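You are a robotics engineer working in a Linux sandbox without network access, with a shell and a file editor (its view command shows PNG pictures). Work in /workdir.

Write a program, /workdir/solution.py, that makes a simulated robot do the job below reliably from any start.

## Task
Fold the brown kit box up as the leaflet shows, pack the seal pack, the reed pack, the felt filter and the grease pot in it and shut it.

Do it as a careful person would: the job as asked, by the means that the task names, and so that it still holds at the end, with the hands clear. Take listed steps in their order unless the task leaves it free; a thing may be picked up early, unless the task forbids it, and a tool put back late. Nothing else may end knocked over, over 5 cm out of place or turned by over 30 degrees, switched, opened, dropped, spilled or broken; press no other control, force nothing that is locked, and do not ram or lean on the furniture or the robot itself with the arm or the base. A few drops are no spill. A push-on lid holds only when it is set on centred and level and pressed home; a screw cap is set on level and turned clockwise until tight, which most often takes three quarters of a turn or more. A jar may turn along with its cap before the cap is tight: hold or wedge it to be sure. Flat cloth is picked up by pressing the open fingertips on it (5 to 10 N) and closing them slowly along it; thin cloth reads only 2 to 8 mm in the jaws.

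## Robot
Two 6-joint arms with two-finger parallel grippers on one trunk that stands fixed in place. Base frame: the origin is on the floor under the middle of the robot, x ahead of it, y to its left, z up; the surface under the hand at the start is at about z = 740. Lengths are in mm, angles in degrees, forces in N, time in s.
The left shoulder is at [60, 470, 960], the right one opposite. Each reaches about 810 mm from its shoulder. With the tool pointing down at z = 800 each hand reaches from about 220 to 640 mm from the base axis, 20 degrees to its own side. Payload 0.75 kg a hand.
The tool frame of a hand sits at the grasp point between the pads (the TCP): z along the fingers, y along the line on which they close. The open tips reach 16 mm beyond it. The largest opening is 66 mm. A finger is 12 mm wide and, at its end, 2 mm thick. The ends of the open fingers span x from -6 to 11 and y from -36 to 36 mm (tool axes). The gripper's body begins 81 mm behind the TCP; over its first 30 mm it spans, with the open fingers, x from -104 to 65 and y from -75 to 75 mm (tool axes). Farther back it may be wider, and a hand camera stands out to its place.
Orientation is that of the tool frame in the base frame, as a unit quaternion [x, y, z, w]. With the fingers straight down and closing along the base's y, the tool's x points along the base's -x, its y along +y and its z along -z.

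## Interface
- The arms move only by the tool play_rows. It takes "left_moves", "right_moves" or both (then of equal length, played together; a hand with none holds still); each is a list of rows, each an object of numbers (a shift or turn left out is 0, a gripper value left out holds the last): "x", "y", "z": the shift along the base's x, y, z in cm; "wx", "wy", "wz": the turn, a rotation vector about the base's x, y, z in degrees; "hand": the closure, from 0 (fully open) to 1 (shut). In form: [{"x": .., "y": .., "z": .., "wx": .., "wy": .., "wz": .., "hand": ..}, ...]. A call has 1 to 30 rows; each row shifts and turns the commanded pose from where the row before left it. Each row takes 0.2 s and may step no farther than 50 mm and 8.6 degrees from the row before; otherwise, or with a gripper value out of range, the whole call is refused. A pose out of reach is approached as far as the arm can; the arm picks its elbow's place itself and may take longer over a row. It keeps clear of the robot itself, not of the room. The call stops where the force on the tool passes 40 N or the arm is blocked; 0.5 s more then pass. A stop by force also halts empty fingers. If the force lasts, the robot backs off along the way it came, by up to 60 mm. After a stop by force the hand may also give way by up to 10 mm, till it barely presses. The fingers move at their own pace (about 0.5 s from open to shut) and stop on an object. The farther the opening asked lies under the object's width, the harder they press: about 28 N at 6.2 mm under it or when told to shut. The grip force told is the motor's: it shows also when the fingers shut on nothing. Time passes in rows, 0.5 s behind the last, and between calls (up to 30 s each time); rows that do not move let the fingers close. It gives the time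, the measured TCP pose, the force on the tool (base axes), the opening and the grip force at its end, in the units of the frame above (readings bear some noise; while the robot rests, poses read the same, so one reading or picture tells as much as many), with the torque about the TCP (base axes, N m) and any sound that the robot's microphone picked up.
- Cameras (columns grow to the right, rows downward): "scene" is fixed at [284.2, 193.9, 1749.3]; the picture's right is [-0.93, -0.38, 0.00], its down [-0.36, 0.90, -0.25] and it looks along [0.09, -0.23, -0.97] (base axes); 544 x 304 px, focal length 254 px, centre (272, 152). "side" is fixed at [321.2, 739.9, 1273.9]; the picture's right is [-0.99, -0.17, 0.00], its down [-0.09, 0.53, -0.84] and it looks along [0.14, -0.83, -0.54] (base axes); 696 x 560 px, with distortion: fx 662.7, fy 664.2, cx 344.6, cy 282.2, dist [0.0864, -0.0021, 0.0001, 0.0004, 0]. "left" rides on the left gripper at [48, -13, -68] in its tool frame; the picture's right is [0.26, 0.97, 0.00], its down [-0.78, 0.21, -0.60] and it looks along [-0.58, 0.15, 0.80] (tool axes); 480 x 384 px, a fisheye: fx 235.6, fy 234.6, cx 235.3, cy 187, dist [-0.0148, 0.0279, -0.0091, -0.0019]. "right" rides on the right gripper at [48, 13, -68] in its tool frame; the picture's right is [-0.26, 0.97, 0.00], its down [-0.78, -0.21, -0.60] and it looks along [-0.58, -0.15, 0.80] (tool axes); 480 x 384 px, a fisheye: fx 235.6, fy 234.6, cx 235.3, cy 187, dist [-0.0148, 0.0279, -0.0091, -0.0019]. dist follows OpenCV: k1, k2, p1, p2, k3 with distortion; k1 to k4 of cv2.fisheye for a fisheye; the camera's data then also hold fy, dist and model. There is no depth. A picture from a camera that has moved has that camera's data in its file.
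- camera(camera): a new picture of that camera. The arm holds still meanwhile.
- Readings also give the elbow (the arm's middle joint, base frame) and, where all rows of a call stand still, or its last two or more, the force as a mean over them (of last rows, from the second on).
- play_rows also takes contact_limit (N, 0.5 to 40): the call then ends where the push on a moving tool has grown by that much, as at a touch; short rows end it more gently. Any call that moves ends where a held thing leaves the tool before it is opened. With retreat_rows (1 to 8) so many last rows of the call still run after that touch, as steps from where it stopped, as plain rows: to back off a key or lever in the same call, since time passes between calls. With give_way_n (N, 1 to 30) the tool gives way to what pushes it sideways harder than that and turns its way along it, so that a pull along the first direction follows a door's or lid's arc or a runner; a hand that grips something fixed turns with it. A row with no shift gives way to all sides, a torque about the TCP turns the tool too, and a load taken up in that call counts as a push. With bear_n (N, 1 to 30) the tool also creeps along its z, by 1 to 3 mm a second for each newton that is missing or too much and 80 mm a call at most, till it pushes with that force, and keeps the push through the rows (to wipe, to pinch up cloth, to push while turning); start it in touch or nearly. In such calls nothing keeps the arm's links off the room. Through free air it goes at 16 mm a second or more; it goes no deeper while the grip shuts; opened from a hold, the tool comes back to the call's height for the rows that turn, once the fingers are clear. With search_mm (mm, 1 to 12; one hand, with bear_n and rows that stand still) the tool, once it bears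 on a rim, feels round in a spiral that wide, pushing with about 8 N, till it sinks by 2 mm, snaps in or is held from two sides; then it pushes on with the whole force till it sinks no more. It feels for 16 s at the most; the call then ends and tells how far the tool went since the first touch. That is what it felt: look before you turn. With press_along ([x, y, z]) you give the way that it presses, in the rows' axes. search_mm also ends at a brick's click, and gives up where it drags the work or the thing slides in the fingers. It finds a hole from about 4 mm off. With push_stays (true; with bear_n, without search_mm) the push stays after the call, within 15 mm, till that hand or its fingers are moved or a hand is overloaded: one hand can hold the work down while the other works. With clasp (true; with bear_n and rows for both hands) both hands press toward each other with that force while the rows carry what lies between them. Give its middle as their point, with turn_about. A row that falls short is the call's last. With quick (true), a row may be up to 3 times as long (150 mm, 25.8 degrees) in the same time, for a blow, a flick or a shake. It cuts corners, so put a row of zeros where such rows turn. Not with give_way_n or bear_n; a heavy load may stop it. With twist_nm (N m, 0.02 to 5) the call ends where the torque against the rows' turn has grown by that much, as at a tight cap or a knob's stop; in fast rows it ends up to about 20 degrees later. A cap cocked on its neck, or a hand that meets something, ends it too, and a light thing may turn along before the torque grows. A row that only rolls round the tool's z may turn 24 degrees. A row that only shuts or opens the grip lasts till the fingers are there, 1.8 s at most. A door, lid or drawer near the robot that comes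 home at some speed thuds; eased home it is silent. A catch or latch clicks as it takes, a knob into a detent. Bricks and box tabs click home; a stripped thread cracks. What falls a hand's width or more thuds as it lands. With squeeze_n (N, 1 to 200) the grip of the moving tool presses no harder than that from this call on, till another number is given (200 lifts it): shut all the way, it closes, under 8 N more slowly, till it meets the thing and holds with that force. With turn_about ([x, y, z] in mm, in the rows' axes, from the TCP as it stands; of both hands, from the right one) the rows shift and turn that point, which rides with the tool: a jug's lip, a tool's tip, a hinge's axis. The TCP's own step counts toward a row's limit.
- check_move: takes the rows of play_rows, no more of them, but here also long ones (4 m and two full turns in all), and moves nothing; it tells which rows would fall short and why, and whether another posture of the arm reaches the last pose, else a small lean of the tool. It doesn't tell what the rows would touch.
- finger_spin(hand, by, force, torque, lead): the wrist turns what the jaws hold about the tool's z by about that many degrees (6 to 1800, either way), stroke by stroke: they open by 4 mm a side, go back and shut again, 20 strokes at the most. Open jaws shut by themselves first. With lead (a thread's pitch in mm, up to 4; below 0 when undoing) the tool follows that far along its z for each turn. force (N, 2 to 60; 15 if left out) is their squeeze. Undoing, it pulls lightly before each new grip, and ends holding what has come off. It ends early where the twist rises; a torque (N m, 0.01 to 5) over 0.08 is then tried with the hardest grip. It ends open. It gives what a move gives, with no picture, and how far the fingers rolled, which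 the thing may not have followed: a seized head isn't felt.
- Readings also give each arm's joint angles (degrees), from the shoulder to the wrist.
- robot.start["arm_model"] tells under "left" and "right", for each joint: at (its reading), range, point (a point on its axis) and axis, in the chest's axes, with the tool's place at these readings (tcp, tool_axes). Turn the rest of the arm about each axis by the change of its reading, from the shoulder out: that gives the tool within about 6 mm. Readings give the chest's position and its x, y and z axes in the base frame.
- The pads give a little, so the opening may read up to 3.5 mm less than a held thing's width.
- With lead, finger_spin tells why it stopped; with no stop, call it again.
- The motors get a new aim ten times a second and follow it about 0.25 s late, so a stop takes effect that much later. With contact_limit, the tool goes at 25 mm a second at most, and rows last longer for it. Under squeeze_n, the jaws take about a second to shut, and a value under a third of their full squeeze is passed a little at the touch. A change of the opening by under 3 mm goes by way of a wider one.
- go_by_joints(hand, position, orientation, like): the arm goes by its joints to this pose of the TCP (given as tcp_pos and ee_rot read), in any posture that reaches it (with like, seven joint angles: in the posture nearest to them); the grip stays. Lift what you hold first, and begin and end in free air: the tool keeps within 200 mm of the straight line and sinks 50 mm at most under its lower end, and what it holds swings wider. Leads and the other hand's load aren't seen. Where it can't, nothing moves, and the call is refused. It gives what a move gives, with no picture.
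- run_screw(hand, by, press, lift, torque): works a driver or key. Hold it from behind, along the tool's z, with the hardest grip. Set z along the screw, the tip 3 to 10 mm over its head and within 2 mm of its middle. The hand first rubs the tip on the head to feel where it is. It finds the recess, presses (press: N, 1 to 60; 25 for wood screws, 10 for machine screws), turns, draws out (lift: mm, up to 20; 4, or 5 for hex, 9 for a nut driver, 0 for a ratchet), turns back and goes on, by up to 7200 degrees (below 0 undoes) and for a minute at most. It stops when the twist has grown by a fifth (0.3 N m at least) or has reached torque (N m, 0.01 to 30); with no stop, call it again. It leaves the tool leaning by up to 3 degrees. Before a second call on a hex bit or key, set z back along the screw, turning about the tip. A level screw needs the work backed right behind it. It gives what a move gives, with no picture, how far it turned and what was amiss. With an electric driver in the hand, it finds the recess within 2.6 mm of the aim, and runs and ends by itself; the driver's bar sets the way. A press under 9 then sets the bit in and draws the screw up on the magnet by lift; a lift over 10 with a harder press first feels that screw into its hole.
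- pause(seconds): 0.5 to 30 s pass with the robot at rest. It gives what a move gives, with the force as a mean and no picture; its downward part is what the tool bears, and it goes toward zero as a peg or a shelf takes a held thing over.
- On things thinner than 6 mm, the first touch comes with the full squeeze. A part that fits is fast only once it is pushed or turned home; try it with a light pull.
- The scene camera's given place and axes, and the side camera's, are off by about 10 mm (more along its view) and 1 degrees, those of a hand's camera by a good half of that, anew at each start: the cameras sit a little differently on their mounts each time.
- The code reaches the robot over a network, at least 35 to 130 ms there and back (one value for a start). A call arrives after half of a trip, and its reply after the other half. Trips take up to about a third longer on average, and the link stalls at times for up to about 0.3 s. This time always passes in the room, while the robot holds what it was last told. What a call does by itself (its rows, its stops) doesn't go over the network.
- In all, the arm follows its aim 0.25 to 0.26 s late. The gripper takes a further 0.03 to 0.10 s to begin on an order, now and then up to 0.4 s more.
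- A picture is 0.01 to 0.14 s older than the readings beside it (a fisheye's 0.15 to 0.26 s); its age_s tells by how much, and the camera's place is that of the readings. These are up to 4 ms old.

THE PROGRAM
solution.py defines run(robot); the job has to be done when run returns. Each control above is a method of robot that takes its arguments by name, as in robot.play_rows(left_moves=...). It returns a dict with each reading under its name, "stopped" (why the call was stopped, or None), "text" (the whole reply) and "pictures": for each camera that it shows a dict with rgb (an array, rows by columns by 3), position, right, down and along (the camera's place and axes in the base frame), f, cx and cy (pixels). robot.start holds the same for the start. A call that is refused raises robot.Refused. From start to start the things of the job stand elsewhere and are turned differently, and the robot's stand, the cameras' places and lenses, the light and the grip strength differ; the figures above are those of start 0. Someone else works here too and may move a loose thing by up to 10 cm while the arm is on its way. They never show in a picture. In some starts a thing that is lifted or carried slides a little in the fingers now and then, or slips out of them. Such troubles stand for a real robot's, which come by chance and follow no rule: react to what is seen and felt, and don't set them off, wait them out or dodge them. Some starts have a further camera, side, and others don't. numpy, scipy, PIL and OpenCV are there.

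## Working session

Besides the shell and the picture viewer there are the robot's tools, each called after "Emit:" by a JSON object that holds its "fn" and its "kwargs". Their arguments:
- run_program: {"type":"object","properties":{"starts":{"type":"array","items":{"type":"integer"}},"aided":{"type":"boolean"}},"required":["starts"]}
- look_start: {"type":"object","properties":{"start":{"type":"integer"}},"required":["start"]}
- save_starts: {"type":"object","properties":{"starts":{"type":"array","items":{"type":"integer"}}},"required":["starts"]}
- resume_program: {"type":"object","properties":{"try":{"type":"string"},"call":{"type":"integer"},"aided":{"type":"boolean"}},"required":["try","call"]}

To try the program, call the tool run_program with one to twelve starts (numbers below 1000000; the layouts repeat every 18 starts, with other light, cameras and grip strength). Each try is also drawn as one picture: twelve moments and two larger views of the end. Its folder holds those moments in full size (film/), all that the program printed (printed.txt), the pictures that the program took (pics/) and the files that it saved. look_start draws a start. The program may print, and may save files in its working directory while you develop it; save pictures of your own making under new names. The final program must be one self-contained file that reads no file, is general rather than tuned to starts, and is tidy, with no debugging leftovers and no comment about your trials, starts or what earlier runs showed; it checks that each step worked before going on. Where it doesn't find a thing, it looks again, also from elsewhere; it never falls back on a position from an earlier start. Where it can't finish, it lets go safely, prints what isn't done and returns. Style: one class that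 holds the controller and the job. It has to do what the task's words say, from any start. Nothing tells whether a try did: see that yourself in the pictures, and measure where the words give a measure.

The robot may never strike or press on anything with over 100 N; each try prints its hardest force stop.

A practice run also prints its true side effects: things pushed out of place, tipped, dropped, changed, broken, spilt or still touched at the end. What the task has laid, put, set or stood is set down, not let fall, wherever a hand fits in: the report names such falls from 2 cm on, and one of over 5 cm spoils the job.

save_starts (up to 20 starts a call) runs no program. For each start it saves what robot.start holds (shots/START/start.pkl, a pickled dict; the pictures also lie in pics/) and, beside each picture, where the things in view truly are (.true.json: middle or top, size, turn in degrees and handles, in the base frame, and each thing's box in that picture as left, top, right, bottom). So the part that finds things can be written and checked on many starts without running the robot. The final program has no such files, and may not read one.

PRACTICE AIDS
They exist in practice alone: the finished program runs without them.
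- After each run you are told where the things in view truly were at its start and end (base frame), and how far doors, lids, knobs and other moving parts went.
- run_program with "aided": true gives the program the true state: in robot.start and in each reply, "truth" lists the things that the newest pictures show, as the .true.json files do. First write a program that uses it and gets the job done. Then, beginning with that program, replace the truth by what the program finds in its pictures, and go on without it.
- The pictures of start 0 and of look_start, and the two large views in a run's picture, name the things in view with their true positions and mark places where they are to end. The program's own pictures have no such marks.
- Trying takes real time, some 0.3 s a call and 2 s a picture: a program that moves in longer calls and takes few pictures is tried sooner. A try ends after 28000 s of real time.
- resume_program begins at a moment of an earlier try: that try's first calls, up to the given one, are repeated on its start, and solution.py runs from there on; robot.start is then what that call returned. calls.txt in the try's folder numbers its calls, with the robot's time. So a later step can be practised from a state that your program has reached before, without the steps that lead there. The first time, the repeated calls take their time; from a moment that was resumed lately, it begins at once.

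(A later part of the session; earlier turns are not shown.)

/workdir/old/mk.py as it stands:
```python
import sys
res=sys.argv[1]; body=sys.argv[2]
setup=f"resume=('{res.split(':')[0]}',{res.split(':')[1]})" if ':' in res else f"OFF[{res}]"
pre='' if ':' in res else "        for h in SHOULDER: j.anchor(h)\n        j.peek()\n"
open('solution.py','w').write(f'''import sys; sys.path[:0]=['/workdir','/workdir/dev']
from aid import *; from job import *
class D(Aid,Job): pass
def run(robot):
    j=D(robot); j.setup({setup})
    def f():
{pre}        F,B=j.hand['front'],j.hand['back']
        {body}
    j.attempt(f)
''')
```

```bash
cd /workdir && sed -n 793,930p kit.py; sed -n 1033,1056p kit.py; cat mk.py; cat Q S T R; cat dev/ed.py
```

```text
        return False

    def check_unmoved(self):
        """A glance from above before a hand comes down: someone else may have moved the box."""
        match = partial(self.box_match, [self.view("scene")])
        place, best = climb(match, self.place, [16, 16, 4], 3)
        if np.linalg.norm(place[:2] - self.place[:2]) > 12 and match(self.place) < 0.97 * best:
            self.place = place
            raise Setback("the box has been moved")

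    def check_fold(self, slack):
        self.look_at_box()
        for name, angle in self.folding.items():
            if angle > 0 and self.angles[name] < angle - slack:
                raise Setback(f"the {name} stands at {self.angles[name]:.0f} degrees")

    # ------------------------------------------------------------ holding and moving the box
    def hold(self, hand, u, v, fingers, camera, newtons=26, towards=np.zeros(3)):
        """Press the shut fingertips on flat card, and brace them `towards` where the other hand is to push from."""
        pose = within_reach(hand, self.pose([u, v, 5], fingers, camera, push=7 * towards - newtons * UP))
        self.travel(hand, raised(pose, 70, push=np.zeros(3)))
        self.check_unmoved()
        self.go(hand, *[pose._replace(push=-newtons * t * UP) for t in np.linspace(0, 1, 5)], pose, step=9)

    def steady(self, newtons=18):
        """The front hand rests the backs of its fingers on the front wall."""
        hand, pose = self.hand["front"], self.pose([0, -58, 51], leaning(0, 56), -U)
        self.travel(hand, raised(pose, 35))
        self.check_unmoved()
        self.go(hand, *[pose._replace(push=-newtons * t * UP) for t in np.linspace(0, 1, 4)], step=9)

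    def handles(self):
        """The ways in which a hand can take the box by an upright wall."""
        if self.clicked:
            return [(self.hand["front"], partial(self.pose, [0, -78, 25], leaning(0, 0), -U))]
        return [(self.hand[end], partial(self.pose, [92 * s, 20 * t, 25], leaning(0, -28 * t), -t * V))
                for side, s in SIDES.items() for end, t in ENDS.items() if self.angles[f"{side} side"] > 70]

    def bring_box(self, station, tolerance=(8, 12, 3)):
        """Slide the box to a station, or as near to it as a hand can take it."""
        def progress(handle):
            hand, at = handle
            return np.cumprod([self.leeway(hand, at(place=place)) > 0 and clearance(at(place=place), STAND) > 4 for place in way]).sum()

        for _ in range(3):
            way = np.linspace(self.place, self.station(*station), 11)
            handle = max(self.handles(), key=progress, default=None)
            if np.all(np.abs(way[-1] - way[0]) < tolerance) or not handle or progress(handle) < 3:
                return
            (hand, at), goal = handle, way[progress(handle) - 1]
            other = "left" if hand == "right" else "right"
            self.travel(other, home_pose(other), 220)
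            self.travel(hand, raised(at(40), 50))
            self.check_unmoved()
            self.go(hand, at(40), at(40), at(0), at(0), at(0))
            self.place = goal
            self.go(hand, at(0), step=8, turn=2)
            self.go(hand, at(0), at(40), at(40), at(40))
            self.look_at_box()

    # ------------------------------------------------------------ folding
    def at_edge(self, name, along, fingers, camera, angle=0.0, strut=0.0, lift=0.0, below=0.0, beyond=0.0):
        """Open jaws whose outer fingertip meets a panel's free edge, pushing along the panel and across it.

        `fingers` lists their direction at the start and, if that is another, once the panel is upright.
        """
        out = PANELS[name].out
        radial, normal = out * cos(angle) + UP * sin(angle), UP * cos(angle) - out * sin(angle)
        point = on_panel(name, {name: angle}, width(name), along) - below * (UP if angle < 90 else radial)
        way = fingers[0] + np.interp(angle, [30, 90], [0, 1]) * (fingers[-1] - fingers[0])
        return self.pose(point + beyond * out + UP, way, camera, OPEN, out, lift * normal - strut * radial)

    def lag(self, hand):
        return self.local(self.measured(hand).tip) - self.local(self.aimed(hand).tip)

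    def engage(self, hand, at):
        """Feel for the bench with the outer fingertip and slide it against the panel's edge. Gives the height felt."""
        self.go(hand, at(below=-12, beyond=8), at(beyond=8), at(beyond=8, lift=-5), step=7)
        height = np.clip(self.lag(hand)[2] - 0.5 + max(self.reading[f"{hand}_wrist_force"][2] - 12, 0) / 6, -1, 3)
        weight = 0.6 if at(strut=1).push[0] > 0.5 else 1  # pushed away from the robot, the tip tends to jam on the bench
        pushes = (3, 8), (3, 8), (4, 6), *np.linspace((5, 3), (13, 2), 5)
        self.go(hand, at(below=-height - 1, beyond=8),
                *[at(0, strut, -down * weight, 2 * weight - height) for strut, down in pushes], step=3.5)
        return height

    def prise(self, hand, name, at, upto, strut):
        """Break a flat panel's crease by lifting its edge with the friction of the fingertip.

        Where that has slipped off before, it presses harder and gives the crease time to yield.
        """
        at, strut = partial(at, beyond=-2), strut + min(4 * self.slips[name], 10)
        self.travel(hand, at(below=-25, beyond=8))
        height = self.engage(hand, at)
        way = [at(a, np.interp(a, [0, 3], [13, strut]), min(5, a / 2), -height) for a in np.degrees(RISE / width(name)) if a < upto]
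        self.go(hand, *way[:20], step=9)
        if self.slips[name]:
            self.wait(15)
        self.go(hand, *way[20:], step=9)
        self.slips[name] += self.lag(hand) @ PANELS[name].out < -strut / 2
        self.go(hand, at(upto, strut / 2), at(upto), at(below=-width(name) * sin(upto), beyond=10))

    def fold_up(self, hand, name, at, upto, press, dwell, prised=30, strut=18):
        """Sweep a panel over with the outer finger and hold it there."""
        start = self.angles[name] - 30
        if start < 7:
            self.prise(hand, name, at, prised, strut)
            self.engage(hand, at)
        else:
            self.travel(hand, at(start, below=-25, beyond=8))
        self.go(hand, *[at(a, np.interp(a, [15, 50], [13, 0]), 4, np.interp(a, [7, 50], [6, 12]))
                        for a in np.linspace(7, 70, 12) if a > start],
                *[at(a, 0, np.interp(a, [upto - 23, upto], [4, press]), 12) for a in np.linspace(70, upto, 12)], step=9)
        self.wait(dwell)
        self.go(hand, at(upto, below=12), at(0.8 * upto, below=12), at(0.55 * upto, below=10, beyond=4),
                at(0.55 * upto, below=-35, beyond=15), step=15)

    def fold_side(self):
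        """Fold up a side that is still down, by the hand that has most room for it."""
        def edge(side, end):
            s, t = SIDES[side], ENDS[end]
            skew = about_z(6 * s * t)
            return partial(self.at_edge, f"{side} side", 42 * t, [skew @ leaning(-7 * s, -30 * t)], skew @ V * -t)

        def room(way):
            poses = [edge(*way)(angle, beyond=10) for angle in (0, 150)]
            return min(min(3 * self.leeway(self.hand[way[1]], pose), clearance(pose, STAND) - 15) for pose in poses)

        sides = [side for side in SIDES if self.angles[f"{side} side"] < 78]
        if sides:
            self.bring_box(FOR_SIDE[sides[0]])
            side, end = max(((side, end) for side in sides for end in ENDS), key=room)
            t = ENDS[end]
            self.hold(self.hand["back" if end == "front" else "front"], 0, 0, leaning(8, 30 * t), t * V, towards=SIDES[side] * U)
            self.folding = {f"{side} side": 91, f"{side} front ear": -30, f"{side} back ear": -30}
            self.fold_up(self.hand[end], f"{side} side", edge(side, end), upto=153, press=20, dwell=20, strut=16)
            self.check_fold(12)

    def fold_ear(self, end, side):
        self.go(hand, at(7, 0), *[at(7, 0)._replace(gap=36)] * 3, squeeze_n=200)

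    def fold_wing(self, side):
        s, name = SIDES[side], f"{side} wing"
        self.bring_box(FOR_LID)
        self.travel(self.hand["back"], self.pose([100 * s, 300, 90], leaning(0, -18), -V, OPEN))
        self.hold(self.hand["front"], -20 * s, 174, leaning(12, 32), V, towards=s * U)
        at = partial(self.at_edge, name, 227, [leaning(-7 * s, -18 - 7 * s), leaning(-7 * s, -22 - 3 * s)], -V)
        self.folding = {name: 97}  # a wing has to lean inward to pass the side
        self.fold_up(self.hand["back"], name, at, upto=158 - 2 * s, press=9, dwell=20)
        self.check_fold(6)

    def fold_flap(self):
        self.bring_box(FOR_LID)
        self.travel(self.hand["back"], self.pose([0, 330, 90], leaning(0, -20), -V, OPEN))
        self.hold(self.hand["front"], 5, 192, leaning(14, 33), V, towards=V)
        at = partial(self.at_edge, "flap", 0, [leaning(0, -9), leaning(0, -20)], -U)
        self.folding = {"flap": 60}
        self.fold_up(self.hand["back"], "flap", at, upto=125, press=7, dwell=1, strut=23)
        self.check_fold(15)

    def fold_back(self):
        self.bring_box(FOR_LID)
        self.steady()
import sys
# mk.py [run:call] "setup keywords" ["code"]
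a=sys.argv[1:];res=a.pop(0).split(':') if a and ':' in a[0] and 'start' in a[0] else None
kw=','.join(([f"resume=('{res[0]}',{res[1]})"] if res else [])+[k for k in a[:1] if k])
open('/workdir/solution.py','w').write(f'''import sys; sys.path[:0]=['/workdir','/workdir/dev']
from aid import *
def run(robot):
    j=Aid(robot).setup({kw}); F,B=j.hand['front'],j.hand['back']
    def f():
        {a[1] if len(a)>1 else 'j.run()'}
    j.guarded(f)
''')
#!/bin/bash
# short outcome of each try of a run
for d in runs/$1_*; do echo "${d##*_start}: $(grep -E 'PRINT|@  at|CRASH|LOST' $d/log.txt | sed -E 's/@ PRINT //; s/Trying to //; s/a move was stopped: stopped in //; s/: the force on the tool passed its limit//; s/\(the readings.*//; s/ go:.*#/ #/; s/@  at //; s/The box is folded.*/DONE/' | cut -c1-110 | tr '\n' ';')"; done
#!/bin/bash
# S run start [pattern]
grep -v '^#' /workdir/runs/$1_start$2/log.txt | grep -E "${3:-.}" | sed 's/  */ /g; s/\. /  /g; s/\.\]/]/g; s/  */ /g; s/stopped in row.*(\(.*\) hand): the force.*/FORCE \1/' | cut -c1-${4:-150}
#!/bin/bash
# T run start from to [pattern]
awk -v a=$3 -v b=$4 '/^#[0-9]/{n=substr($1,2)+0} /^@[0-9]+ #/{n=substr($2,2)+0} n>=a&&n<=b' /workdir/runs/$1_start$2/log.txt | grep -E "${5:-.}" | sed 's/  */ /g; s/\. /  /g; s/\.\]/]/g; s/  */ /g; s/\[ /[/g; s/stopped in row \([0-9]*\).*(\(.*\) hand): the force.*/FORCE \2 row \1/' | cut -c1-170
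#!/bin/bash
d=$(ls -td /workdir/runs/* | head -1); grep -E "${1:-.}" $d/log.txt | sed 's/  */ /g; s/\. /  /g; s/\.\]/]/g; s/  */ /g; s/\[ /[/g; s/stopped in row \([0-9]*\).*(\(.*\) hand): the force.*/FORCE \2 row \1/' | cut -c1-${2:-170}
class Ed:
    def __init__(s,f='/workdir/kit.py'): s.f=f; s.t=open(f).read()
    def r(s,a,b,n=1):
        assert s.t.count(a)==n,(s.t.count(a),a); s.t=s.t.replace(a,b)
    def span(s,a,b,new):
        assert s.t.count(a)==1,(s.t.count(a),a); i=s.t.index(a); j=s.t.index(b,i+1); s.t=s.t[:i]+new+s.t[j:]
    def save(s): open(s.f,'w').write(s.t)
```

```bash
cd /workdir && cat dev/aid.py | cut -c1-220; grep -n -i "stop" runs/091_start201/calls.txt | cut -c1-200 | head; sed -n 1,3p runs/091_start201/calls.txt | cut -c1-200; python3 mk.py "last=11"
```

```text
"""Development wrapper round kit.py: logging against the truth, snapshots for resuming."""
import sys,pickle,copy,traceback,inspect,os,time
sys.path[:0]=['/workdir','/workdir/dev']
import kit; from kit import *
np.set_printoptions(precision=1,suppress=True,linewidth=200)
class Count:
    def __init__(s,robot,job): s.r=robot; s.n=0; s.start=robot.start; s.Refused=robot.Refused; s.job=job
    def __getattr__(s,k):
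        def f(**a):
            s.n+=1; o=getattr(s.r,k)(**a)
            if k=='camera': s.job.got(o)
            return o
        return f
SKIP=('robot','sim','logf','snaps','frames','data','first','last','peeks')
class Aid(KitBoxJob):
    sim=None; first=0; last=99; peeks=()
    def setup(s,resume=None,log='log.txt',**k):
        s.robot=Count(s.robot,s); s.logf=open(log,'w') if log else sys.stdout; s.snaps={}; s.frames=[]; s.true={}; s.data=[]; s.tp={}; s.stepno=0; kit.print=lambda *a:s.say('@ PRINT',*a); s.__dict__.update(k)
        if resume:
            s.__dict__.update(pickle.load(open(f'/workdir/runs/{resume[0]}/snaps.pkl','rb'))[resume[1]]); s.robot.n=resume[1]; s.first=s.stepno
        return s
    def canon(s,n):
        n=n.replace('brown kit box ','').replace('lid wing','wing').replace('lid flap','flap');a,b=('far','near')[::s.lid_side]
        return n.replace('right',a).replace('left',b)
    def got(s,o):
        for t in o.get('truth',[]):
            if 'now' in t: s.true[s.canon(t['name'])]=(float(t['now']),s.robot.n)
            elif t['name'] in THINGS or t['name']=='brown kit box':
                n=t['name'];p=np.array([*t['centre'][:2],t['yaw'],t['centre'][2]-BENCH,t.get('tilt',0)],float)
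                if n in s.tp and np.hypot(*(p-s.tp[n])[:2])>15: s.say('  > jump',s.robot.n,s.where(),n,s.tp[n],p)
                s.tp[n]=p
        if s.true.get('inner wall',[0,-1])[1]==s.robot.n: s.true['inner wall']=(s.true['inner wall'][0]+s.true.get('wall top',[0])[0],s.robot.n)
    def tbox(s):
        p=s.tp.get('brown kit box',np.zeros(3))[:3].copy(); p[2]=(p[2]+(180 if s.lid_side>0 else 0))%360-180; return p
    def say(s,*a): print(*a,file=s.logf,flush=True)
    def state(s): return copy.deepcopy({k:({a:b for a,b in v.items() if a!='pictures'} if k=='reading' else v) for k,v in s.__dict__.items() if k not in SKIP})
    def where(s):
        f=[f for f in inspect.stack(0) if f.filename.endswith('kit.py') and f.function not in('play','move','go','swing','<lambda>','view','<listcomp>')]; return f'{f[0].function}:{f[0].lineno}' if f else '-'
    def steps(s): return super().steps()[s.first:s.last]
    def attempt(s,what,step):
        names=[w for w,_ in super().steps()]; s.stepno=names.index(what) if what in names else 99
        def f():
            s.snaps[s.robot.n]=s.state(); s.say(f"@{s.stepno} #{s.robot.n} {s.reading['clock']:.0f}s {what}")
            try: step()
            except Exception: s.say('@  at',' '.join(f'{f.name}:{f.lineno}' for f in traceback.extract_tb(sys.exc_info()[2]) if f.filename.endswith('kit.py')),'#',s.robot.n); raise
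        return super().attempt(what,f)
    def play(s,tracks,**o):
        try: super().play(tracks,**o)
        except Setback as e:
            for h,t in tracks.items(): s.say('  range',h,np.min([q for q,*_ in t],0),np.max([q for q,*_ in t],0))
            raise
        finally:
            w=s.where();A=s.frame()[1]
            for h in tracks:
                m=s.measured(h);s.say(f"#{s.robot.n} {w} {'F' if h==s.hand['front'] else 'B'}",s.local(m.tip).round(),'e',(m.tip-s.aimed(h).tip)@A,'f',(s.reading[h+'_wrist_force']@A).round(),f'g{m.gap:.1f}')
                if min(q[4] for q,*_ in tracks[h])<16: s.say('  !! J5',w,h,round(min(q[4] for q,*_ in tracks[h])))
            x=[l for l in s.reading['text'].split('\n') if l and not l.startswith(('left_','right_','chest','clock','stops so')) and 'joints allow' not in l]
            if x: s.say('  **',x)
            if s.sim:
                bad={f'{a}/{b}':round(f) for (a,b),f in s.sim.hits.items() if 'finger' not in a or 'finger' in b or s.sim.own[s.sim.gn.index(b)] or b=='plate'}; s.sim.hits={}
                if bad: s.say('  !! HIT',w,bad)
                s.frames.append((f'{s.robot.n} {w}',s.sim.d.qpos.copy()))
            else:
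                s.snaps[s.robot.n]=s.state()
                if w.split(':')[0] in s.peeks: s.peek()
    def peek(s,cam='scene'):
        old=dict(s.true); s.robot.camera(camera=cam)
        s.say('   >>',s.tbox(),*[f'{k} {v[0]:.0f},' for k,v in s.true.items() if abs(v[0]-old.get(k,[0])[0])>.7])
    def view(s,camera):
        v=super().view(camera); v.n=s.robot.n; return v
    def keep(s,kind,views,*a): s.data.append((kind,s.state(),[(v.n,v.camera,{**v.lens,'rgb':cv2.imencode('.png',v.lens['rgb'])[1]},v.joints) for v in views],*a))
    def fit_errors(s,views):
        s.keep('cal',views)
        try: super().fit_errors(views)
        finally: s.say('@  cal',s.place,s.place-s.tbox())
    def wait(s,t):
        super().wait(t)
        if 'click' in s.reading['text']: s.say('  ** click in wait')
    def track(s,views):
        expected=s.folding; s.keep('track',views,expected); ok=super().track(views); T={k:v[0] for k,v in s.true.items() if v[1]>s.robot.n-4}
        s.say('@  box',*([] if ok else['LOST']),s.place.round(),*([s.place-s.tbox()] if s.tp else[]),*[f'{k} {a:.0f}/{T.get(k,np.nan):.0f}' for k,a in s.angles.items() if k in expected or abs(a-T.get(k,a))>7]); return ok
    def note(s,name,views):
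        if len(views)==1: s.keep('note',views,name)
        ok=super().note(name,views); t=s.tp.get(name,np.zeros(5))
        s.say('  thing',s.robot.n,name,*([s.places[name],(s.places[name]-t[:3]+90)%180-90] if ok else['NONE']),t[3:]); return ok
    def slid(s,*a): d=super().slid(*a); s.say('  slid',d); return d
    def guarded(s,f):
        try: f()
        except Exception: s.say('@ CRASH',traceback.format_exc()[-900:])
        s.say('@ end',s.robot.n,s.reading['clock'],round(time.process_time()))
        if not s.sim:
            for n in ('snaps','data'): pickle.dump(getattr(s,n),open(n+'.pkl','wb'))
1 0.8 s go_by_joints
2 1.6 s go_by_joints
3 6.6 s play_rows
```

Emit:
{"fn": "run_program", "kwargs": {"starts": [201,206], "aided": true}}

```text
start 201: the program ran to its end; ended at 1069 s after 425 calls; force stops 0; side effects: none; picture: runs/092_start201/film.png
truly, at the start (base frame, mm): brown kit box middle [424.0, -60.0, 741.0], turned 18.0 degrees; seal pack middle [586.0, 332.0, 750.0], turned 160.0 degrees; brown kit box inside top [424.0, -58.0, 743.0], turned 18.0 degrees; reed pack middle [347.0, 329.0, 749.0], turned 14.0 degrees; felt filter middle [335.0, -308.0, 750.0], turned 102.0 degrees; grease pot middle [501.0, -331.0, 750.0], turned -69.0 degrees; brown kit box lid middle [359.0, 141.0, 741.0], turned to -0.0 degrees (shut 90.0, open 0.0); brown kit box left lid wing middle [256.0, 111.0, 741.0], turned to 0.0 degrees (shut 90.0, open 0.0); brown kit box back wall middle [391.0, 43.0, 741.0], turned to -0.0 degrees (shut 90.0, open 0.0); brown kit box left back ear middle [279.0, 6.0, 741.0], turned to 0.0 degrees (shut 90.0, open 0.0); brown kit box lid flap middle [329.0, 235.0, 741.0], turned to 0.0 degrees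 (shut 90.0, open 0.0); brown kit box right lid wing middle [460.0, 177.0, 741.0], turned to 0.0 degrees (shut 90.0, open 0.0); brown kit box right back ear middle [503.0, 79.0, 741.0], turned to 0.0 degrees (shut 90.0, open 0.0); brown kit box left side middle [312.0, -96.0, 741.0], turned to 0.0 degrees (shut 90.0, open 0.0); brown kit box left front ear middle [345.0, -199.0, 741.0], turned to -0.0 degrees (shut 90.0, open 0.0); brown kit box right side middle [537.0, -24.0, 741.0], turned to -0.0 degrees (shut 90.0, open 0.0)
truly, at the end (base frame, mm): brown kit box middle [423.0, -69.0, 742.0], turned -1.0 degrees; seal pack middle [586.0, 332.0, 750.0], turned 160.0 degrees; brown kit box inside top [423.0, -67.0, 743.0], turned -1.0 degrees; reed pack middle [333.0, 367.0, 749.0], turned 14.0 degrees; felt filter middle [338.0, -339.0, 750.0], turned 102.0 degrees; grease pot middle [501.0, -331.0, 750.0], turned -69.0 degrees; brown kit box lid flap middle [427.0, 241.0, 742.0], turned to 0.1 degrees (shut 90.0, open 0.0); brown kit box wall top middle [422.0, -148.0, 795.0], turned to 86.8 degrees (shut 90.0, open 0.0); brown kit box left lid wing middle [342.0, 147.0, 762.0], turned to 97.4 degrees (shut 90.0, open 0.0); brown kit box left front ear middle [360.0, -147.0, 768.0], turned to 89.6 degrees (shut 90.0, open 0.0); brown kit box front wall middle [422.0, -151.0, 768.0], turned to 89.5 degrees (shut 90.0, open 0.0); brown kit box inner wall middle [422.0, -144.0, 769.0], turned to 92.4 degrees (shut 90.0, open 0.0); brown kit box lid middle [426.0, 142.0, 741.0], turned to 0.1 degrees (shut 90.0, open 0.0); brown kit box right front ear middle [484.0, -148.0, 768.0], turned to 89.6 degrees (shut 90.0, open 0.0); brown kit box right lid wing middle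 [510.0, 144.0, 762.0], turned to 99.1 degrees (shut 90.0, open 0.0)
truly, parts that move: brown kit box lid turns from 90 (shut) to 0 (open) degrees: -0 at the start, -0.2 to 0.1 on the way, 0.1 at the end; brown kit box left lid wing turns from 90 (shut) to 0 (open) degrees: 0 at the start, 0 to 162.4 on the way, 97.4 at the end; brown kit box back wall turns from 90 (shut) to 0 (open) degrees: -0 at the start, -0.2 to 0.2 on the way, -0.1 at the end; brown kit box left back ear turns from 90 (shut) to 0 (open) degrees: 0 at the start, -46.2 to 145.3 on the way, 86.4 at the end; brown kit box lid flap turns from 90 (shut) to 0 (open) degrees: 0 at the start, 0 to 0.1 on the way, 0.1 at the end; brown kit box right lid wing turns from 90 (shut) to 0 (open) degrees: 0 at the start, 0 to 165.6 on the way, 99.1 at the end; brown kit box right back ear turns from 90 (shut) to 0 (open) degrees: 0 at the start, -69.1 to 144.2 on the way, 85.7 at the end; brown kit box left side turns from 90 (shut) to 0 (open) degrees: 0 at the start, 0 to 151.2 on the way, 89.9 at the end

start 206: the program ran to its end; ended at 915 s after 365 calls; force stops 0; side effects: none; picture: runs/092_start206/film.png
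truly, at the start (base frame, mm): brown kit box middle [449.0, -10.0, 741.0], turned -5.0 degrees; seal pack middle [693.0, 309.0, 750.0], turned 128.0 degrees; brown kit box inside top [450.0, -9.0, 743.0], turned -5.0 degrees; reed pack middle [278.0, 417.0, 749.0], turned 49.0 degrees; felt filter middle [444.0, -274.0, 750.0], turned 49.0 degrees; grease pot middle [439.0, -389.0, 750.0], turned 123.0 degrees; brown kit box left front ear middle [322.0, -106.0, 741.0], turned to -0.0 degrees (shut 90.0, open 0.0); brown kit box front wall middle [439.0, -118.0, 741.0], turned to -0.0 degrees (shut 90.0, open 0.0); brown kit box wall top middle [436.0, -148.0, 741.0], turned to -0.0 degrees (shut 90.0, open 0.0); brown kit box left side middle [332.0, 1.0, 741.0], turned to 0.0 degrees (shut 90.0, open 0.0); brown kit box inner wall middle [434.0, -177.0, 741.0], turned to -0.0 degrees (shut 90.0, open 0.0); brown kit box left back ear middle [342.0, 108.0, 741.0], turned to 0.0 degrees (shut 90.0, open 0.0); brown kit box left lid wing middle [363.0, 214.0, 741.0], turned to 0.0 degrees (shut 90.0, open 0.0); brown kit box back wall middle [460.0, 98.0, 741.0], turned to -0.0 degrees (shut 90.0, open 0.0); brown kit box lid middle [469.0, 200.0, 741.0], turned to 0.0 degrees (shut 90.0, open 0.0); brown kit box right front ear middle [557.0, -128.0, 741.0], turned to -0.0 degrees (shut 90.0, open 0.0)
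truly, at the end (base frame, mm): brown kit box middle [428.0, -53.0, 742.0], turned 3.0 degrees; seal pack middle [584.0, 390.0, 750.0], turned 128.0 degrees; brown kit box inside top [427.0, -51.0, 743.0], turned 3.0 degrees; reed pack middle [278.0, 417.0, 749.0], turned 49.0 degrees; felt filter middle [532.0, -332.0, 750.0], turned 50.0 degrees; grease pot middle [500.0, -452.0, 750.0], turned 123.0 degrees; brown kit box lid flap middle [413.0, 257.0, 742.0], turned to 0.0 degrees (shut 90.0, open 0.0); brown kit box left lid wing middle [334.0, 158.0, 762.0], turned to 98.5 degrees (shut 90.0, open 0.0); brown kit box wall top middle [431.0, -131.0, 795.0], turned to 89.0 degrees (shut 90.0, open 0.0); brown kit box left front ear middle [369.0, -134.0, 768.0], turned to 89.6 degrees (shut 90.0, open 0.0); brown kit box lid middle [418.0, 158.0, 741.0], turned to 0.1 degrees (shut 90.0, open 0.0); brown kit box front wall middle [431.0, -134.0, 768.0], turned to 89.5 degrees (shut 90.0, open 0.0); brown kit box inner wall middle [431.0, -127.0, 769.0], turned to 90.2 degrees (shut 90.0, open 0.0); brown kit box right lid wing middle [501.0, 166.0, 762.0], turned to 100.1 degrees (shut 90.0, open 0.0); brown kit box right front ear middle [493.0, -128.0, 767.0], turned to 89.6 degrees (shut 90.0, open 0.0)
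truly, parts that move: brown kit box left front ear turns from 90 (shut) to 0 (open) degrees: -0 at the start, -57.4 to 141 on the way, 89.6 at the end; brown kit box front wall turns from 90 (shut) to 0 (open) degrees: -0 at the start, -0.1 to 90.7 on the way, 89.5 at the end; brown kit box wall top turns from 90 (shut) to 0 (open) degrees: -0 at the start, -1.1 to 97.5 on the way, 89 at the end; brown kit box left side turns from 90 (shut) to 0 (open) degrees: 0 at the start, 0 to 154.4 on the way, 90 at the end; brown kit box inner wall turns from 90 (shut) to 0 (open) degrees: -0 at the start, -0 to 111.8 on the way, 90.2 at the end; brown kit box left back ear turns from 90 (shut) to 0 (open) degrees: 0 at the start, -57.3 to 147.4 on the way, 87.9 at the end; brown kit box left lid wing turns from 90 (shut) to 0 (open) degrees: 0 at the start, 0 to 164.2 on the way, 98.5 at the end; brown kit box back wall turns from 90 (shut) to 0 (open) degrees: -0 at the start, -0.3 to 1.8 on the way, -0.1 at the end
```

```bash
cd /workdir && ./S 092 201 '^@[0-9]' ; ./T 092 201 395 425; awk '$2>980 && $2<1460 {printf "%s:%s:%s ", $1,$2,substr($4,1,4)}' runs/091_start201/calls.txt
```

```text
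@0 #0 0s find the flat box
@1 #70 123s make room on the bench
@2 #108 185s fold up one side
@3 #132 263s fold up the other side
@4 #167 364s turn in the far front ear
@5 #187 424s turn in the near front ear
@6 #205 482s roll the front wall in
@6 #234 543s roll the front wall in
@6 #264 619s roll the front wall in
@7 #316 761s turn in the far back ear
@8 #336 822s turn in the near back ear
@9 #356 882s fold the far wing
@10 #383 962s fold the near wing
@99 #424 1064s take the hands away
#398 travel:632 B [-99 302 90] e [0.7 1.9 -0.1] f [6 -5 -1] g66.0
#400 travel:632 F [20 175 93] e [0.1 0.7 3.1] f [-11 -15 1] g0.0
#401 travel:634 F [19 174 74] e [-0.7 0.5 -0.7] f [-10 -11 2] g0.0
#403 hold:815 F [20 172 5] e [0.1 -1.6 -0.1] f [14 7 17] g0.0
#404 travel:632 B [-104 228 91] e [2.8 1.1 0.6] f [-5 7 2] g66.0
#405 travel:634 B [-105 229 34] e [1.8 1.6 3.7] f [2 -2 4] g66.0
#406 engage:870 B [-106 229 6] e [0.9 1.9 0.6] f [1 -1 7] g66.0
#407 engage:874 B [-98 229 5] e [-1.2 2.4 1 ] f [-21 11 10] g66.0
#408 prise:887 B [-97 229 9] e [-0.1 2.3 -2.9] f [-21 4 -10] g66.0
#409 prise:890 B [-94 230 20] e [-1.5 3.1 -6.4] f [-19 2 -7] g66.0
#410 prise:892 B [-105 229 26] e [4.4 2.2 -1.1] f [7 -7 -6] g66.0
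#411 engage:870 B [-106 228 5] e [0.9 1.4 -0.1] f [-6 6 4] g65.7
#412 engage:874 B [-97 228 5] e [2.6 1 2.2] f [-16 7 9] g66.0
#413 fold_up:902 B [-22 227 21] e [2 -0.4 1.5] f [-7 2 7] g66.0
#415 fold_up:906 B [-70 228 84] e [1.9 1.2 -2.8] f [7 -5 -5] g66.0
#416 rise:625 F [20 175 95] e [0.1 1 4.8] f [-0 -2 -6] g0.0
#417 rise:625 F [20 175 101] e [0.2 1.4 4.6] f [-0 -0 -5] g0.0
#418 rise:625 B [-72 227 94] e [0.5 0.3 -2.4] f [-0 1 -6] g66.0
#420 look_at_box:768 B [-41 228 220] e [2.1 2.5 -0.1] f [-9 8 -4] g0.0
#420 look_at_box:768 F [-45 -143 223] e [1.1 1.2 2.6] f [9 8 -1] g0.0
@ box [428 -65 -0] [4.9 4.5 0.8] near wing 97/97
@99 #424 1064s take the hands away
#425 home:639 B [-89 535 220] e [1.7 0.6 -0.3] f [9 -1 1] g66.0
#425 home:639 F [-85 -404 223] e [1.6 1.8 2.7] f [9 1 0] g66.0
@ PRINT The box is folded, packed and shut.
@ end 425 1069.4 42
399:980.4:play 400:982.0:paus 401:982.1:came 402:982.2:came 403:982.3:came 404:988.5:play 405:994.5:play 406:995.3:play 407:996.3:play 408:996.4:came 409:999.7:play 410:1002.6:play 411:1003.8:play 412:1005.4:play 413:1008.5:play 414:1010.0:play 415:1011.6:play 416:1012.9:play 417:1013.6:go_b 418:1014.9:play 419:1015.7:go_b 420:1016.5:play 421:1017.2:play 422:1023.2:play 423:1024.8:paus 424:1024.9:came 425:1025.0:came 426:1025.1:came 427:1031.2:play 428:1037.2:play 429:1038.1:play 430:1038.9:play 431:1039.0:came 432:1042.2:play 433:1045.2:play 434:1046.4:play 435:1048.0:play 436:1050.8:play 437:1055.4:play 438:1059.6:play 439:1060.8:play 440:1062.4:play 441:1065.2:play 442:1070.6:play 443:1091.2:paus 444:1093.6:play 445:1095.8:play 446:1096.6:play 447:1097.3:play 448:1103.3:play 449:1104.4:play 450:1106.0:paus 451:1106.1:came 452:1106.2:came 453:1106.3:came 454:1108.5:play 455:1110.1:paus 456:1110.1:came 457:1110.2:came 458:1110.3:came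 459:1115.7:play 460:1118.0:play 461:1118.8:play 462:1118.9:came 463:1121.5:play 464:1122.5:play 465:1124.1:play 466:1125.5:play 467:1126.3:play 468:1130.3:play 469:1131.8:paus 470:1131.9:came 471:1132.0:came 472:1132.1:came 473:1138.8:play 474:1144.8:play 475:1145.8:play 476:1146.6:play 477:1146.7:came 478:1149.9:play 479:1152.9:play 480:1154.1:play 481:1155.7:play 482:1158.5:play 483:1163.1:play 484:1178.7:paus 485:1182.9:play 486:1184.1:play 487:1185.7:play 488:1188.5:play 489:1193.9:play 490:1214.4:paus 491:1216.8:play 492:1219.0:play 493:1219.8:play 494:1220.6:play 495:1226.6:play 496:1227.6:play 497:1229.2:paus 498:1229.3:came 499:1229.4:came 500:1229.5:came 501:1231.7:play 502:1233.3:paus 503:1233.4:came 504:1233.5:came 505:1233.6:came 506:1238.8:play 507:1241.2:play 508:1242.0:play 509:1242.1:came 510:1244.7:play 511:1245.7:play 512:1247.2:play 513:1248.6:play 514:1249.4:play 515:1253.5:play 516:1255.0:paus 517:1255.1:came 518:1255.2:came 519:1255.3:came 520:1261.7:play 521:1267.7:play 522:1268.7:play 523:1269.4:play 524:1269.5:came 525:1272.9:play 526:1275.8:play 527:1277.0:play 528:1278.6:play 529:1281.4:play 530:1286.0:play 531:1301.6:paus 532:1305.8:play 533:1307.0:play 534:1308.6:play 535:1311.4:play 536:1316.8:play 537:1337.4:paus 538:1339.8:play 539:1342.0:play 540:1343.0:play 541:1343.8:play 542:1349.9:play 543:1350.9:play 544:1352.5:paus 545:1352.6:came 546:1352.7:came 547:1352.8:came 548:1355.2:play 549:1356.7:paus 550:1356.8:came 551:1356.9:came 552:1357.0:came 553:1362.9:play 554:1368.9:play 555:1369.9:play 556:1370.7:play 557:1370.8:came 558:1374.2:play 559:1377.0:play 560:1378.1:play 561:1379.7:play 562:1382.5:play 563:1387.2:play 564:1402.7:paus 565:1406.9:play 566:1408.1:play 567:1409.7:play 568:1412.7:play 569:1418.1:play 570:1438.7:paus 571:1441.1:play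 572:1443.3:play 573:1444.1:play 574:1444.8:play 575:1450.9:play 576:1451.9:play 577:1453.5:paus 578:1453.5:came 579:1453.6:came 580:1453.7:came 581:1459.2:play 
```

```bash
cd /workdir && ./Q 092; ./T 092 201 205 316 '^@|bend_inner|raise_front|roll_front|hook|click' | cut -c1-130; sed -n 954,1033p kit.py
```

```text
201: fold_front:966 bend_inner_wall:989 check_fold:807 # 229;roll the front wall in: the inner wall stands at -0 degrees;fold_front:966 bend_inner_wall:989 check_fold:807 # 259;roll the front wall in: the inner wall stands at 1 degrees;DONE;
206: DONE;
@6 #205 482s roll the front wall in
@ box [422 -56 0] [4.6 4.5 0.5] front wall 0/0 inner wall -0/-0
@ at fold_front:966 bend_inner_wall:989 check_fold:807 # 229
@ PRINT Trying to roll the front wall in: the inner wall stands at -0 degrees
@ box [421 -56 1] [4.4 4.7 0.5] front wall -0/0 inner wall -1/-0
@6 #234 543s roll the front wall in
@ box [422 -58 0] [5.2 4.1 0.5] front wall -0/0 inner wall 1/-0
@ at fold_front:966 bend_inner_wall:989 check_fold:807 # 259
@ PRINT Trying to roll the front wall in: the inner wall stands at 1 degrees
@ box [422 -58 0] [5 3.9 0.5] front wall -1/0 inner wall 0/-0
@6 #264 619s roll the front wall in
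@ box [424 -56 2] [5.2 5.1 0.6] front wall -1/0 inner wall 26/26
#296 raise_front:1002 F [4 -65 99] e [3.5 -1 3.2] f [-7 -6 4] g0.0
#297 raise_front:1003 F [2 -153 29] e [1.9 -0.7 4.5] f [-7 -2 4] g0.0
#298 raise_front:1004 F [3 -100 55] e [3.1 0.3 4.9] f [-7 -6 5] g50.5
#303 roll_front:1018 F [2 -71 24] e [1.7 0.7 4.2] f [-10 -11 9] g23.9
#304 hook_tabs:1027 F [2 -79 19] e [2.1 -1.4 5.1] f [7 6 -6] g8.4
#305 hook_tabs:1032 F [3 -79 18] e [2.7 -1.2 11.2] f [-4 -5 23] g8.4
#306 hook_tabs:1032 F [3 -79 19] e [2.9 -1 11.7] f [-1 -3 27] g8.4
 ** ['heard: click, click']
#307 hook_tabs:1033 F [-1 -82 4] e [-1.4 -3.9 -2.6] f [-4 -4 6] g35.3
@ box [425 -56 2] [4.6 3.9 0.6] front wall 89/90 inner wall 178/179
@7 #316 761s turn in the far back ear
    def behind(self, name, angles, reach, under=0.0, off=0.0, push=1.5, lean=50.0, gap=0.0):
        """The inner fingertip at a panel's outer face, `reach` from its crease and `under` farther along the finger's back."""
        point, out = partial(on_panel, name, angles, reach), PANELS[name].out
        slope = max(sum(angles.values()), 90 - lean + FLARE)
        return self.pose(point() + off * out - under * (UP * sin(slope) + out * cos(slope)), leaning(0, -lean * out[1]), -U,
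                         gap, -out, point(off=-push) - point())

    def fold_front(self):
        """Stand the front wall up, roll the inner wall over the ears and press its tabs into their slots."""
        if not self.clicked:
            self.bring_box(FOR_FRONT, (18, 20, 4))
            if self.angles["front wall"] < 15 and on_panel("inner wall", self.angles, width("inner wall"))[2] < 16:
                self.bend_inner_wall()
            self.hold(self.hand["back"], 0, 52, leaning(8, -33), -V, 20)
            self.folding = {"front wall": 90, "inner wall": 178}
            self.roll_front()
            self.hook_tabs()
        self.check_fold(18)
        if not self.clicked:
            self.steady(26)
            self.wait(3)
            self.check_fold(18)
        if not self.clicked:
            raise Setback("the tabs did not click")

    @property
    def clicked(self):
        return self.heard.count("click") >= 2

    def bend_inner_wall(self):
        """Bend the inner wall up so far that the fingers get under it."""
        self.hold(self.hand["back"], 0, 52, leaning(8, -33), -V, towards=-V)
        self.folding = {"front wall": 0, "inner wall": 34}
        at = partial(self.at_edge, "inner wall", 0, [leaning(0, 9), leaning(0, 15)], -U)
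        self.fold_up(self.hand["front"], "inner wall", at, upto=75, press=4, dwell=2, prised=45)
        self.check_fold(20)

    def raise_front(self):
        """Break the front wall's crease by lifting the inner wall's edge, then stand the wall up by a push near its top.

        The fingertip changes its place only while it is unloaded, or its friction would fold the inner wall over.
        """
        def at(wall, under, bent=0.0, off=0.0, gap=0.0):
            angles = {"front wall": wall, "inner wall": min(self.angles["inner wall"], 45) + bent}
            return self.behind("inner wall", angles, width("inner wall"), under, off, push=2, lean=48, gap=gap)

        hand, start = self.hand["front"], np.clip(self.angles["front wall"], 0, 20)
        self.travel(hand, at(start, 12, off=40))
        self.go(hand, *[at(wall, 12, bent=min(wall - start, 12)) for wall in np.linspace(start, 84, 16)], step=10)
        self.go(hand, *[at(wall, 12) for wall in np.linspace(75, 20, 5)], at(22, 44))
        self.go(hand, *[at(wall, 44, gap=np.interp(wall, [30, 70], [0, 50])) for wall in np.linspace(22, 84, 12)], step=10)

    def roll_front(self):
        """The inner fingertip rolls the inner wall over while the outer one keeps the front wall upright."""
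        def at(v, z, lean, gap, inward, down):
            return self.pose([0, v, z], leaning(0, lean), -U, gap, -V, inward * V - down * UP)

        hand = self.hand["front"]
        if self.angles["front wall"] < 35 or self.angles["inner wall"] < 55:
            self.raise_front()
            stages = FIRST_BEND + ROLL
        else:
            self.travel(hand, at(-185, 28, 48, OPEN, 0, 0))
            stages = BEND_AGAIN + ROLL
        self.go(hand, *[at(*stage) for pair in zip(stages, stages[1:]) for stage in np.linspace(*pair, 8)], step=8)

    def hook_tabs(self):
        """Pinch the two walls together, then ease the grip and stroke downward, which takes the tabs into their slots."""
        def at(z, gap, lift=0.0):
            return self.pose([0, max(-83 + gap / 2, -78), z], leaning(0, -2), -U, gap, push=lift * UP)

        hand = self.hand["front"]
        for _ in range(5):
            self.go(hand, *[at(9, 21)] * 6, *[at(14, 0, 4)] * 8)
            if self.measured(hand).gap < 9.3:
                break
        for squeeze in (8, 4):
            if not self.clicked and self.measured(hand).tip[2] > BENCH + 8:
                self.go(hand, *[at(7, 0, -min(2 * row, 16)) for row in range(18)], squeeze_n=squeeze)
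        self.go(hand, at(7, 0), *[at(7, 0)._replace(gap=36)] * 3, squeeze_n=200)
```

```bash
cd /workdir && for d in runs/090_* runs/092_*; do s=${d##*_start}; r=${d:5:3}; echo "$s $(awk '/^@10 /{p=1} /^@11 |^@99/{p=0} p' $d/log.txt | grep -E 'engage|prise|box' | sed -n '1,4p;$p' | sed -E 's/#[0-9]+ [a-z_]+:[0-9]+ B \[[^]]*\]//; s/g6[56].[0-9]//; s/  */ /g; s/\. / /g; s/\.\]/]/g; s/\[ /[/g; s/@ box \[[^]]*\]//' | tr '\n' '|')"; done
```

```text
100  e [0.4 -0.1 1.1] f [-1 3 13] | e [-1.7 -1.6 0.5] f [-21 9 18] | e [0.6 -0.3 -4.4] f [-18 3 -8] | e [0 -0.1 -4.2] f [-18 2 -6] | [-8.1 -6.5 -0.2] near wing 97/100|
104  e [-2.2 -0.2 0.6] f [1 -1 11] | e [-1.7 -1.9 2.1] f [-18 7 12] | e [-0.7 -1.3 -1.8] f [-18 1 -10] | e [-0.9 -1 -2.2] f [-17 0 -6] | [6 -0.1 -0.4] near wing 97/98|
107  e [0.9 1.1 0.2] f [1 1 12] | e [-1 -1.3 1.2] f [-20 8 14] | e [0.4 -0.3 -3.2] f [-17 0 -10] | e [-1.2 0.1 -4.7] f [-18 -1 -6] | [-3.9 -0.1 -0.2] near wing 97/97|
109  e [-1.7 0.3 0.3] f [-2 3 16] | e [-1.1 -1.9 1.1] f [-18 7 16] | e [0.3 -0.9 -2.5] f [-18 3 -10] | e [-1.6 -0.3 -6.3] f [-17 1 -8] | [1.1 -0.4 -0.2] near wing 97/98|
112  e [-0.8 2.8 -0.8] f [1 -3 5] | e [-0.6 1.3 1.1] f [-21 8 12] | e [0.5 1.3 -2 ] f [-20 4 -9] | e [0.6 1.8 -3.5] f [-18 3 -6] | [-4.3 -1.3 -0.1] near wing 97/96|
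113  e [-1.4 -0.4 0.4] f [3 0 15] | e [-0.9 -2.2 0.8] f [-16 8 14] | e [0 -2 -0.9] f [-17 -0 -8] | e [0.2 -1.3 -1.4] f [-17 -0 -5] | [-1.4 2.3 -0.2] near wing 97/98|
114  e [-2.4 1.2 -0.2] f [1 1 10] | e [-0.4 -1.9 1.8] f [-16 4 10] | e [-0.3 -1.5 -0.8] f [-17 1 -9] | e [-0.5 -1.9 -1.5] f [-17 0 -5] | [8.2 0.4 -0 ] near wing 97/96|
115  e [-0.6 0.9 0.4] f [3 -2 6] | e [-1.6 -1.4 1.5] f [-19 7 11] | e [0.4 -0.9 -2.2] f [-18 2 -10] | e [-1.3 -0.6 -3.9] f [-18 1 -7] | [2 2.9 0.1] near wing 97/96|
116  e [-1.7 1 -0.2] f [2 0 6] | e [-1.2 -1.9 1.3] f [-21 9 11] | e [-0.2 -1.9 -0 ] f [-18 2 -9] | e [0.4 -1.7 0.2] f [-18 2 -4] | [-2.3 -2.6 -0.1] near wing 97/95|
117  e [-0.7 0.1 -0.1] f [-0 3 13] | e [-1.7 -2.8 1.3] f [-24 12 17] | e [0 -1.9 -2.9] f [-18 1 -8] | e [-0.9 -1.8 -5.5] f [-19 2 -8] | [-5.2 0 0.3] near wing 97/99|
123  e [0.3 -3.2 0.5] f [2 -1 12] | e [-1.8 -3.9 1.3] f [-23 8 10] | e [-0.5 -3.5 -1.9] f [-20 3 -8] | e [-0.8 -2.7 -2.6] f [-19 3 -4] | [7.2 7 1.2] near wing 97/97|
126 #357 bring_box:847 F [2 -78 23] e [1.7 0 -1.7] f [-0 0 5] g8.5|#358 bring_box:849 F [1 -77 24] e [0.9 1.2 -0.5] f [9 9 -4] g8.5|#359 bring_box:850 F [2 -79 25] e [2.4 -0.8 -0.1] f [7 6 -4] g40.5|#362 look_at_box:768 F [-44 -143 220] e [1.3 1.9 -0.5] f [9 5 1] g0.0| [2.7 -1.3 0.1] near wing 97/97|
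201 #388 bring_box:847 F [-0 -78 28] e [-0.4 -0 2.9] f [3 1 7] g8.4|#389 bring_box:849 F [-0 -78 28] e [-0.4 0.1 3.1] f [10 9 -5] g8.4|#390 bring_box:850 F [-0 -80 28] e [-0.3 -1.5 3.5] f [8 8 -4] g40.3| e [2.6 6.2 2.3] f [-8 8 -3] g0.0| [4.9 4.5 0.8] near wing 97/97|
206  e [-1.8 3.1 0.4] f [-2 5 12] | e [-1.3 -0 1.2] f [-19 10 12] | e [-0.4 -0.1 -0.5] f [-17 1 -9] | e [-0.2 0.4 -2 ] f [-18 2 -5] | [-2.8 -2.4 -1 ] near wing 97/98|
```

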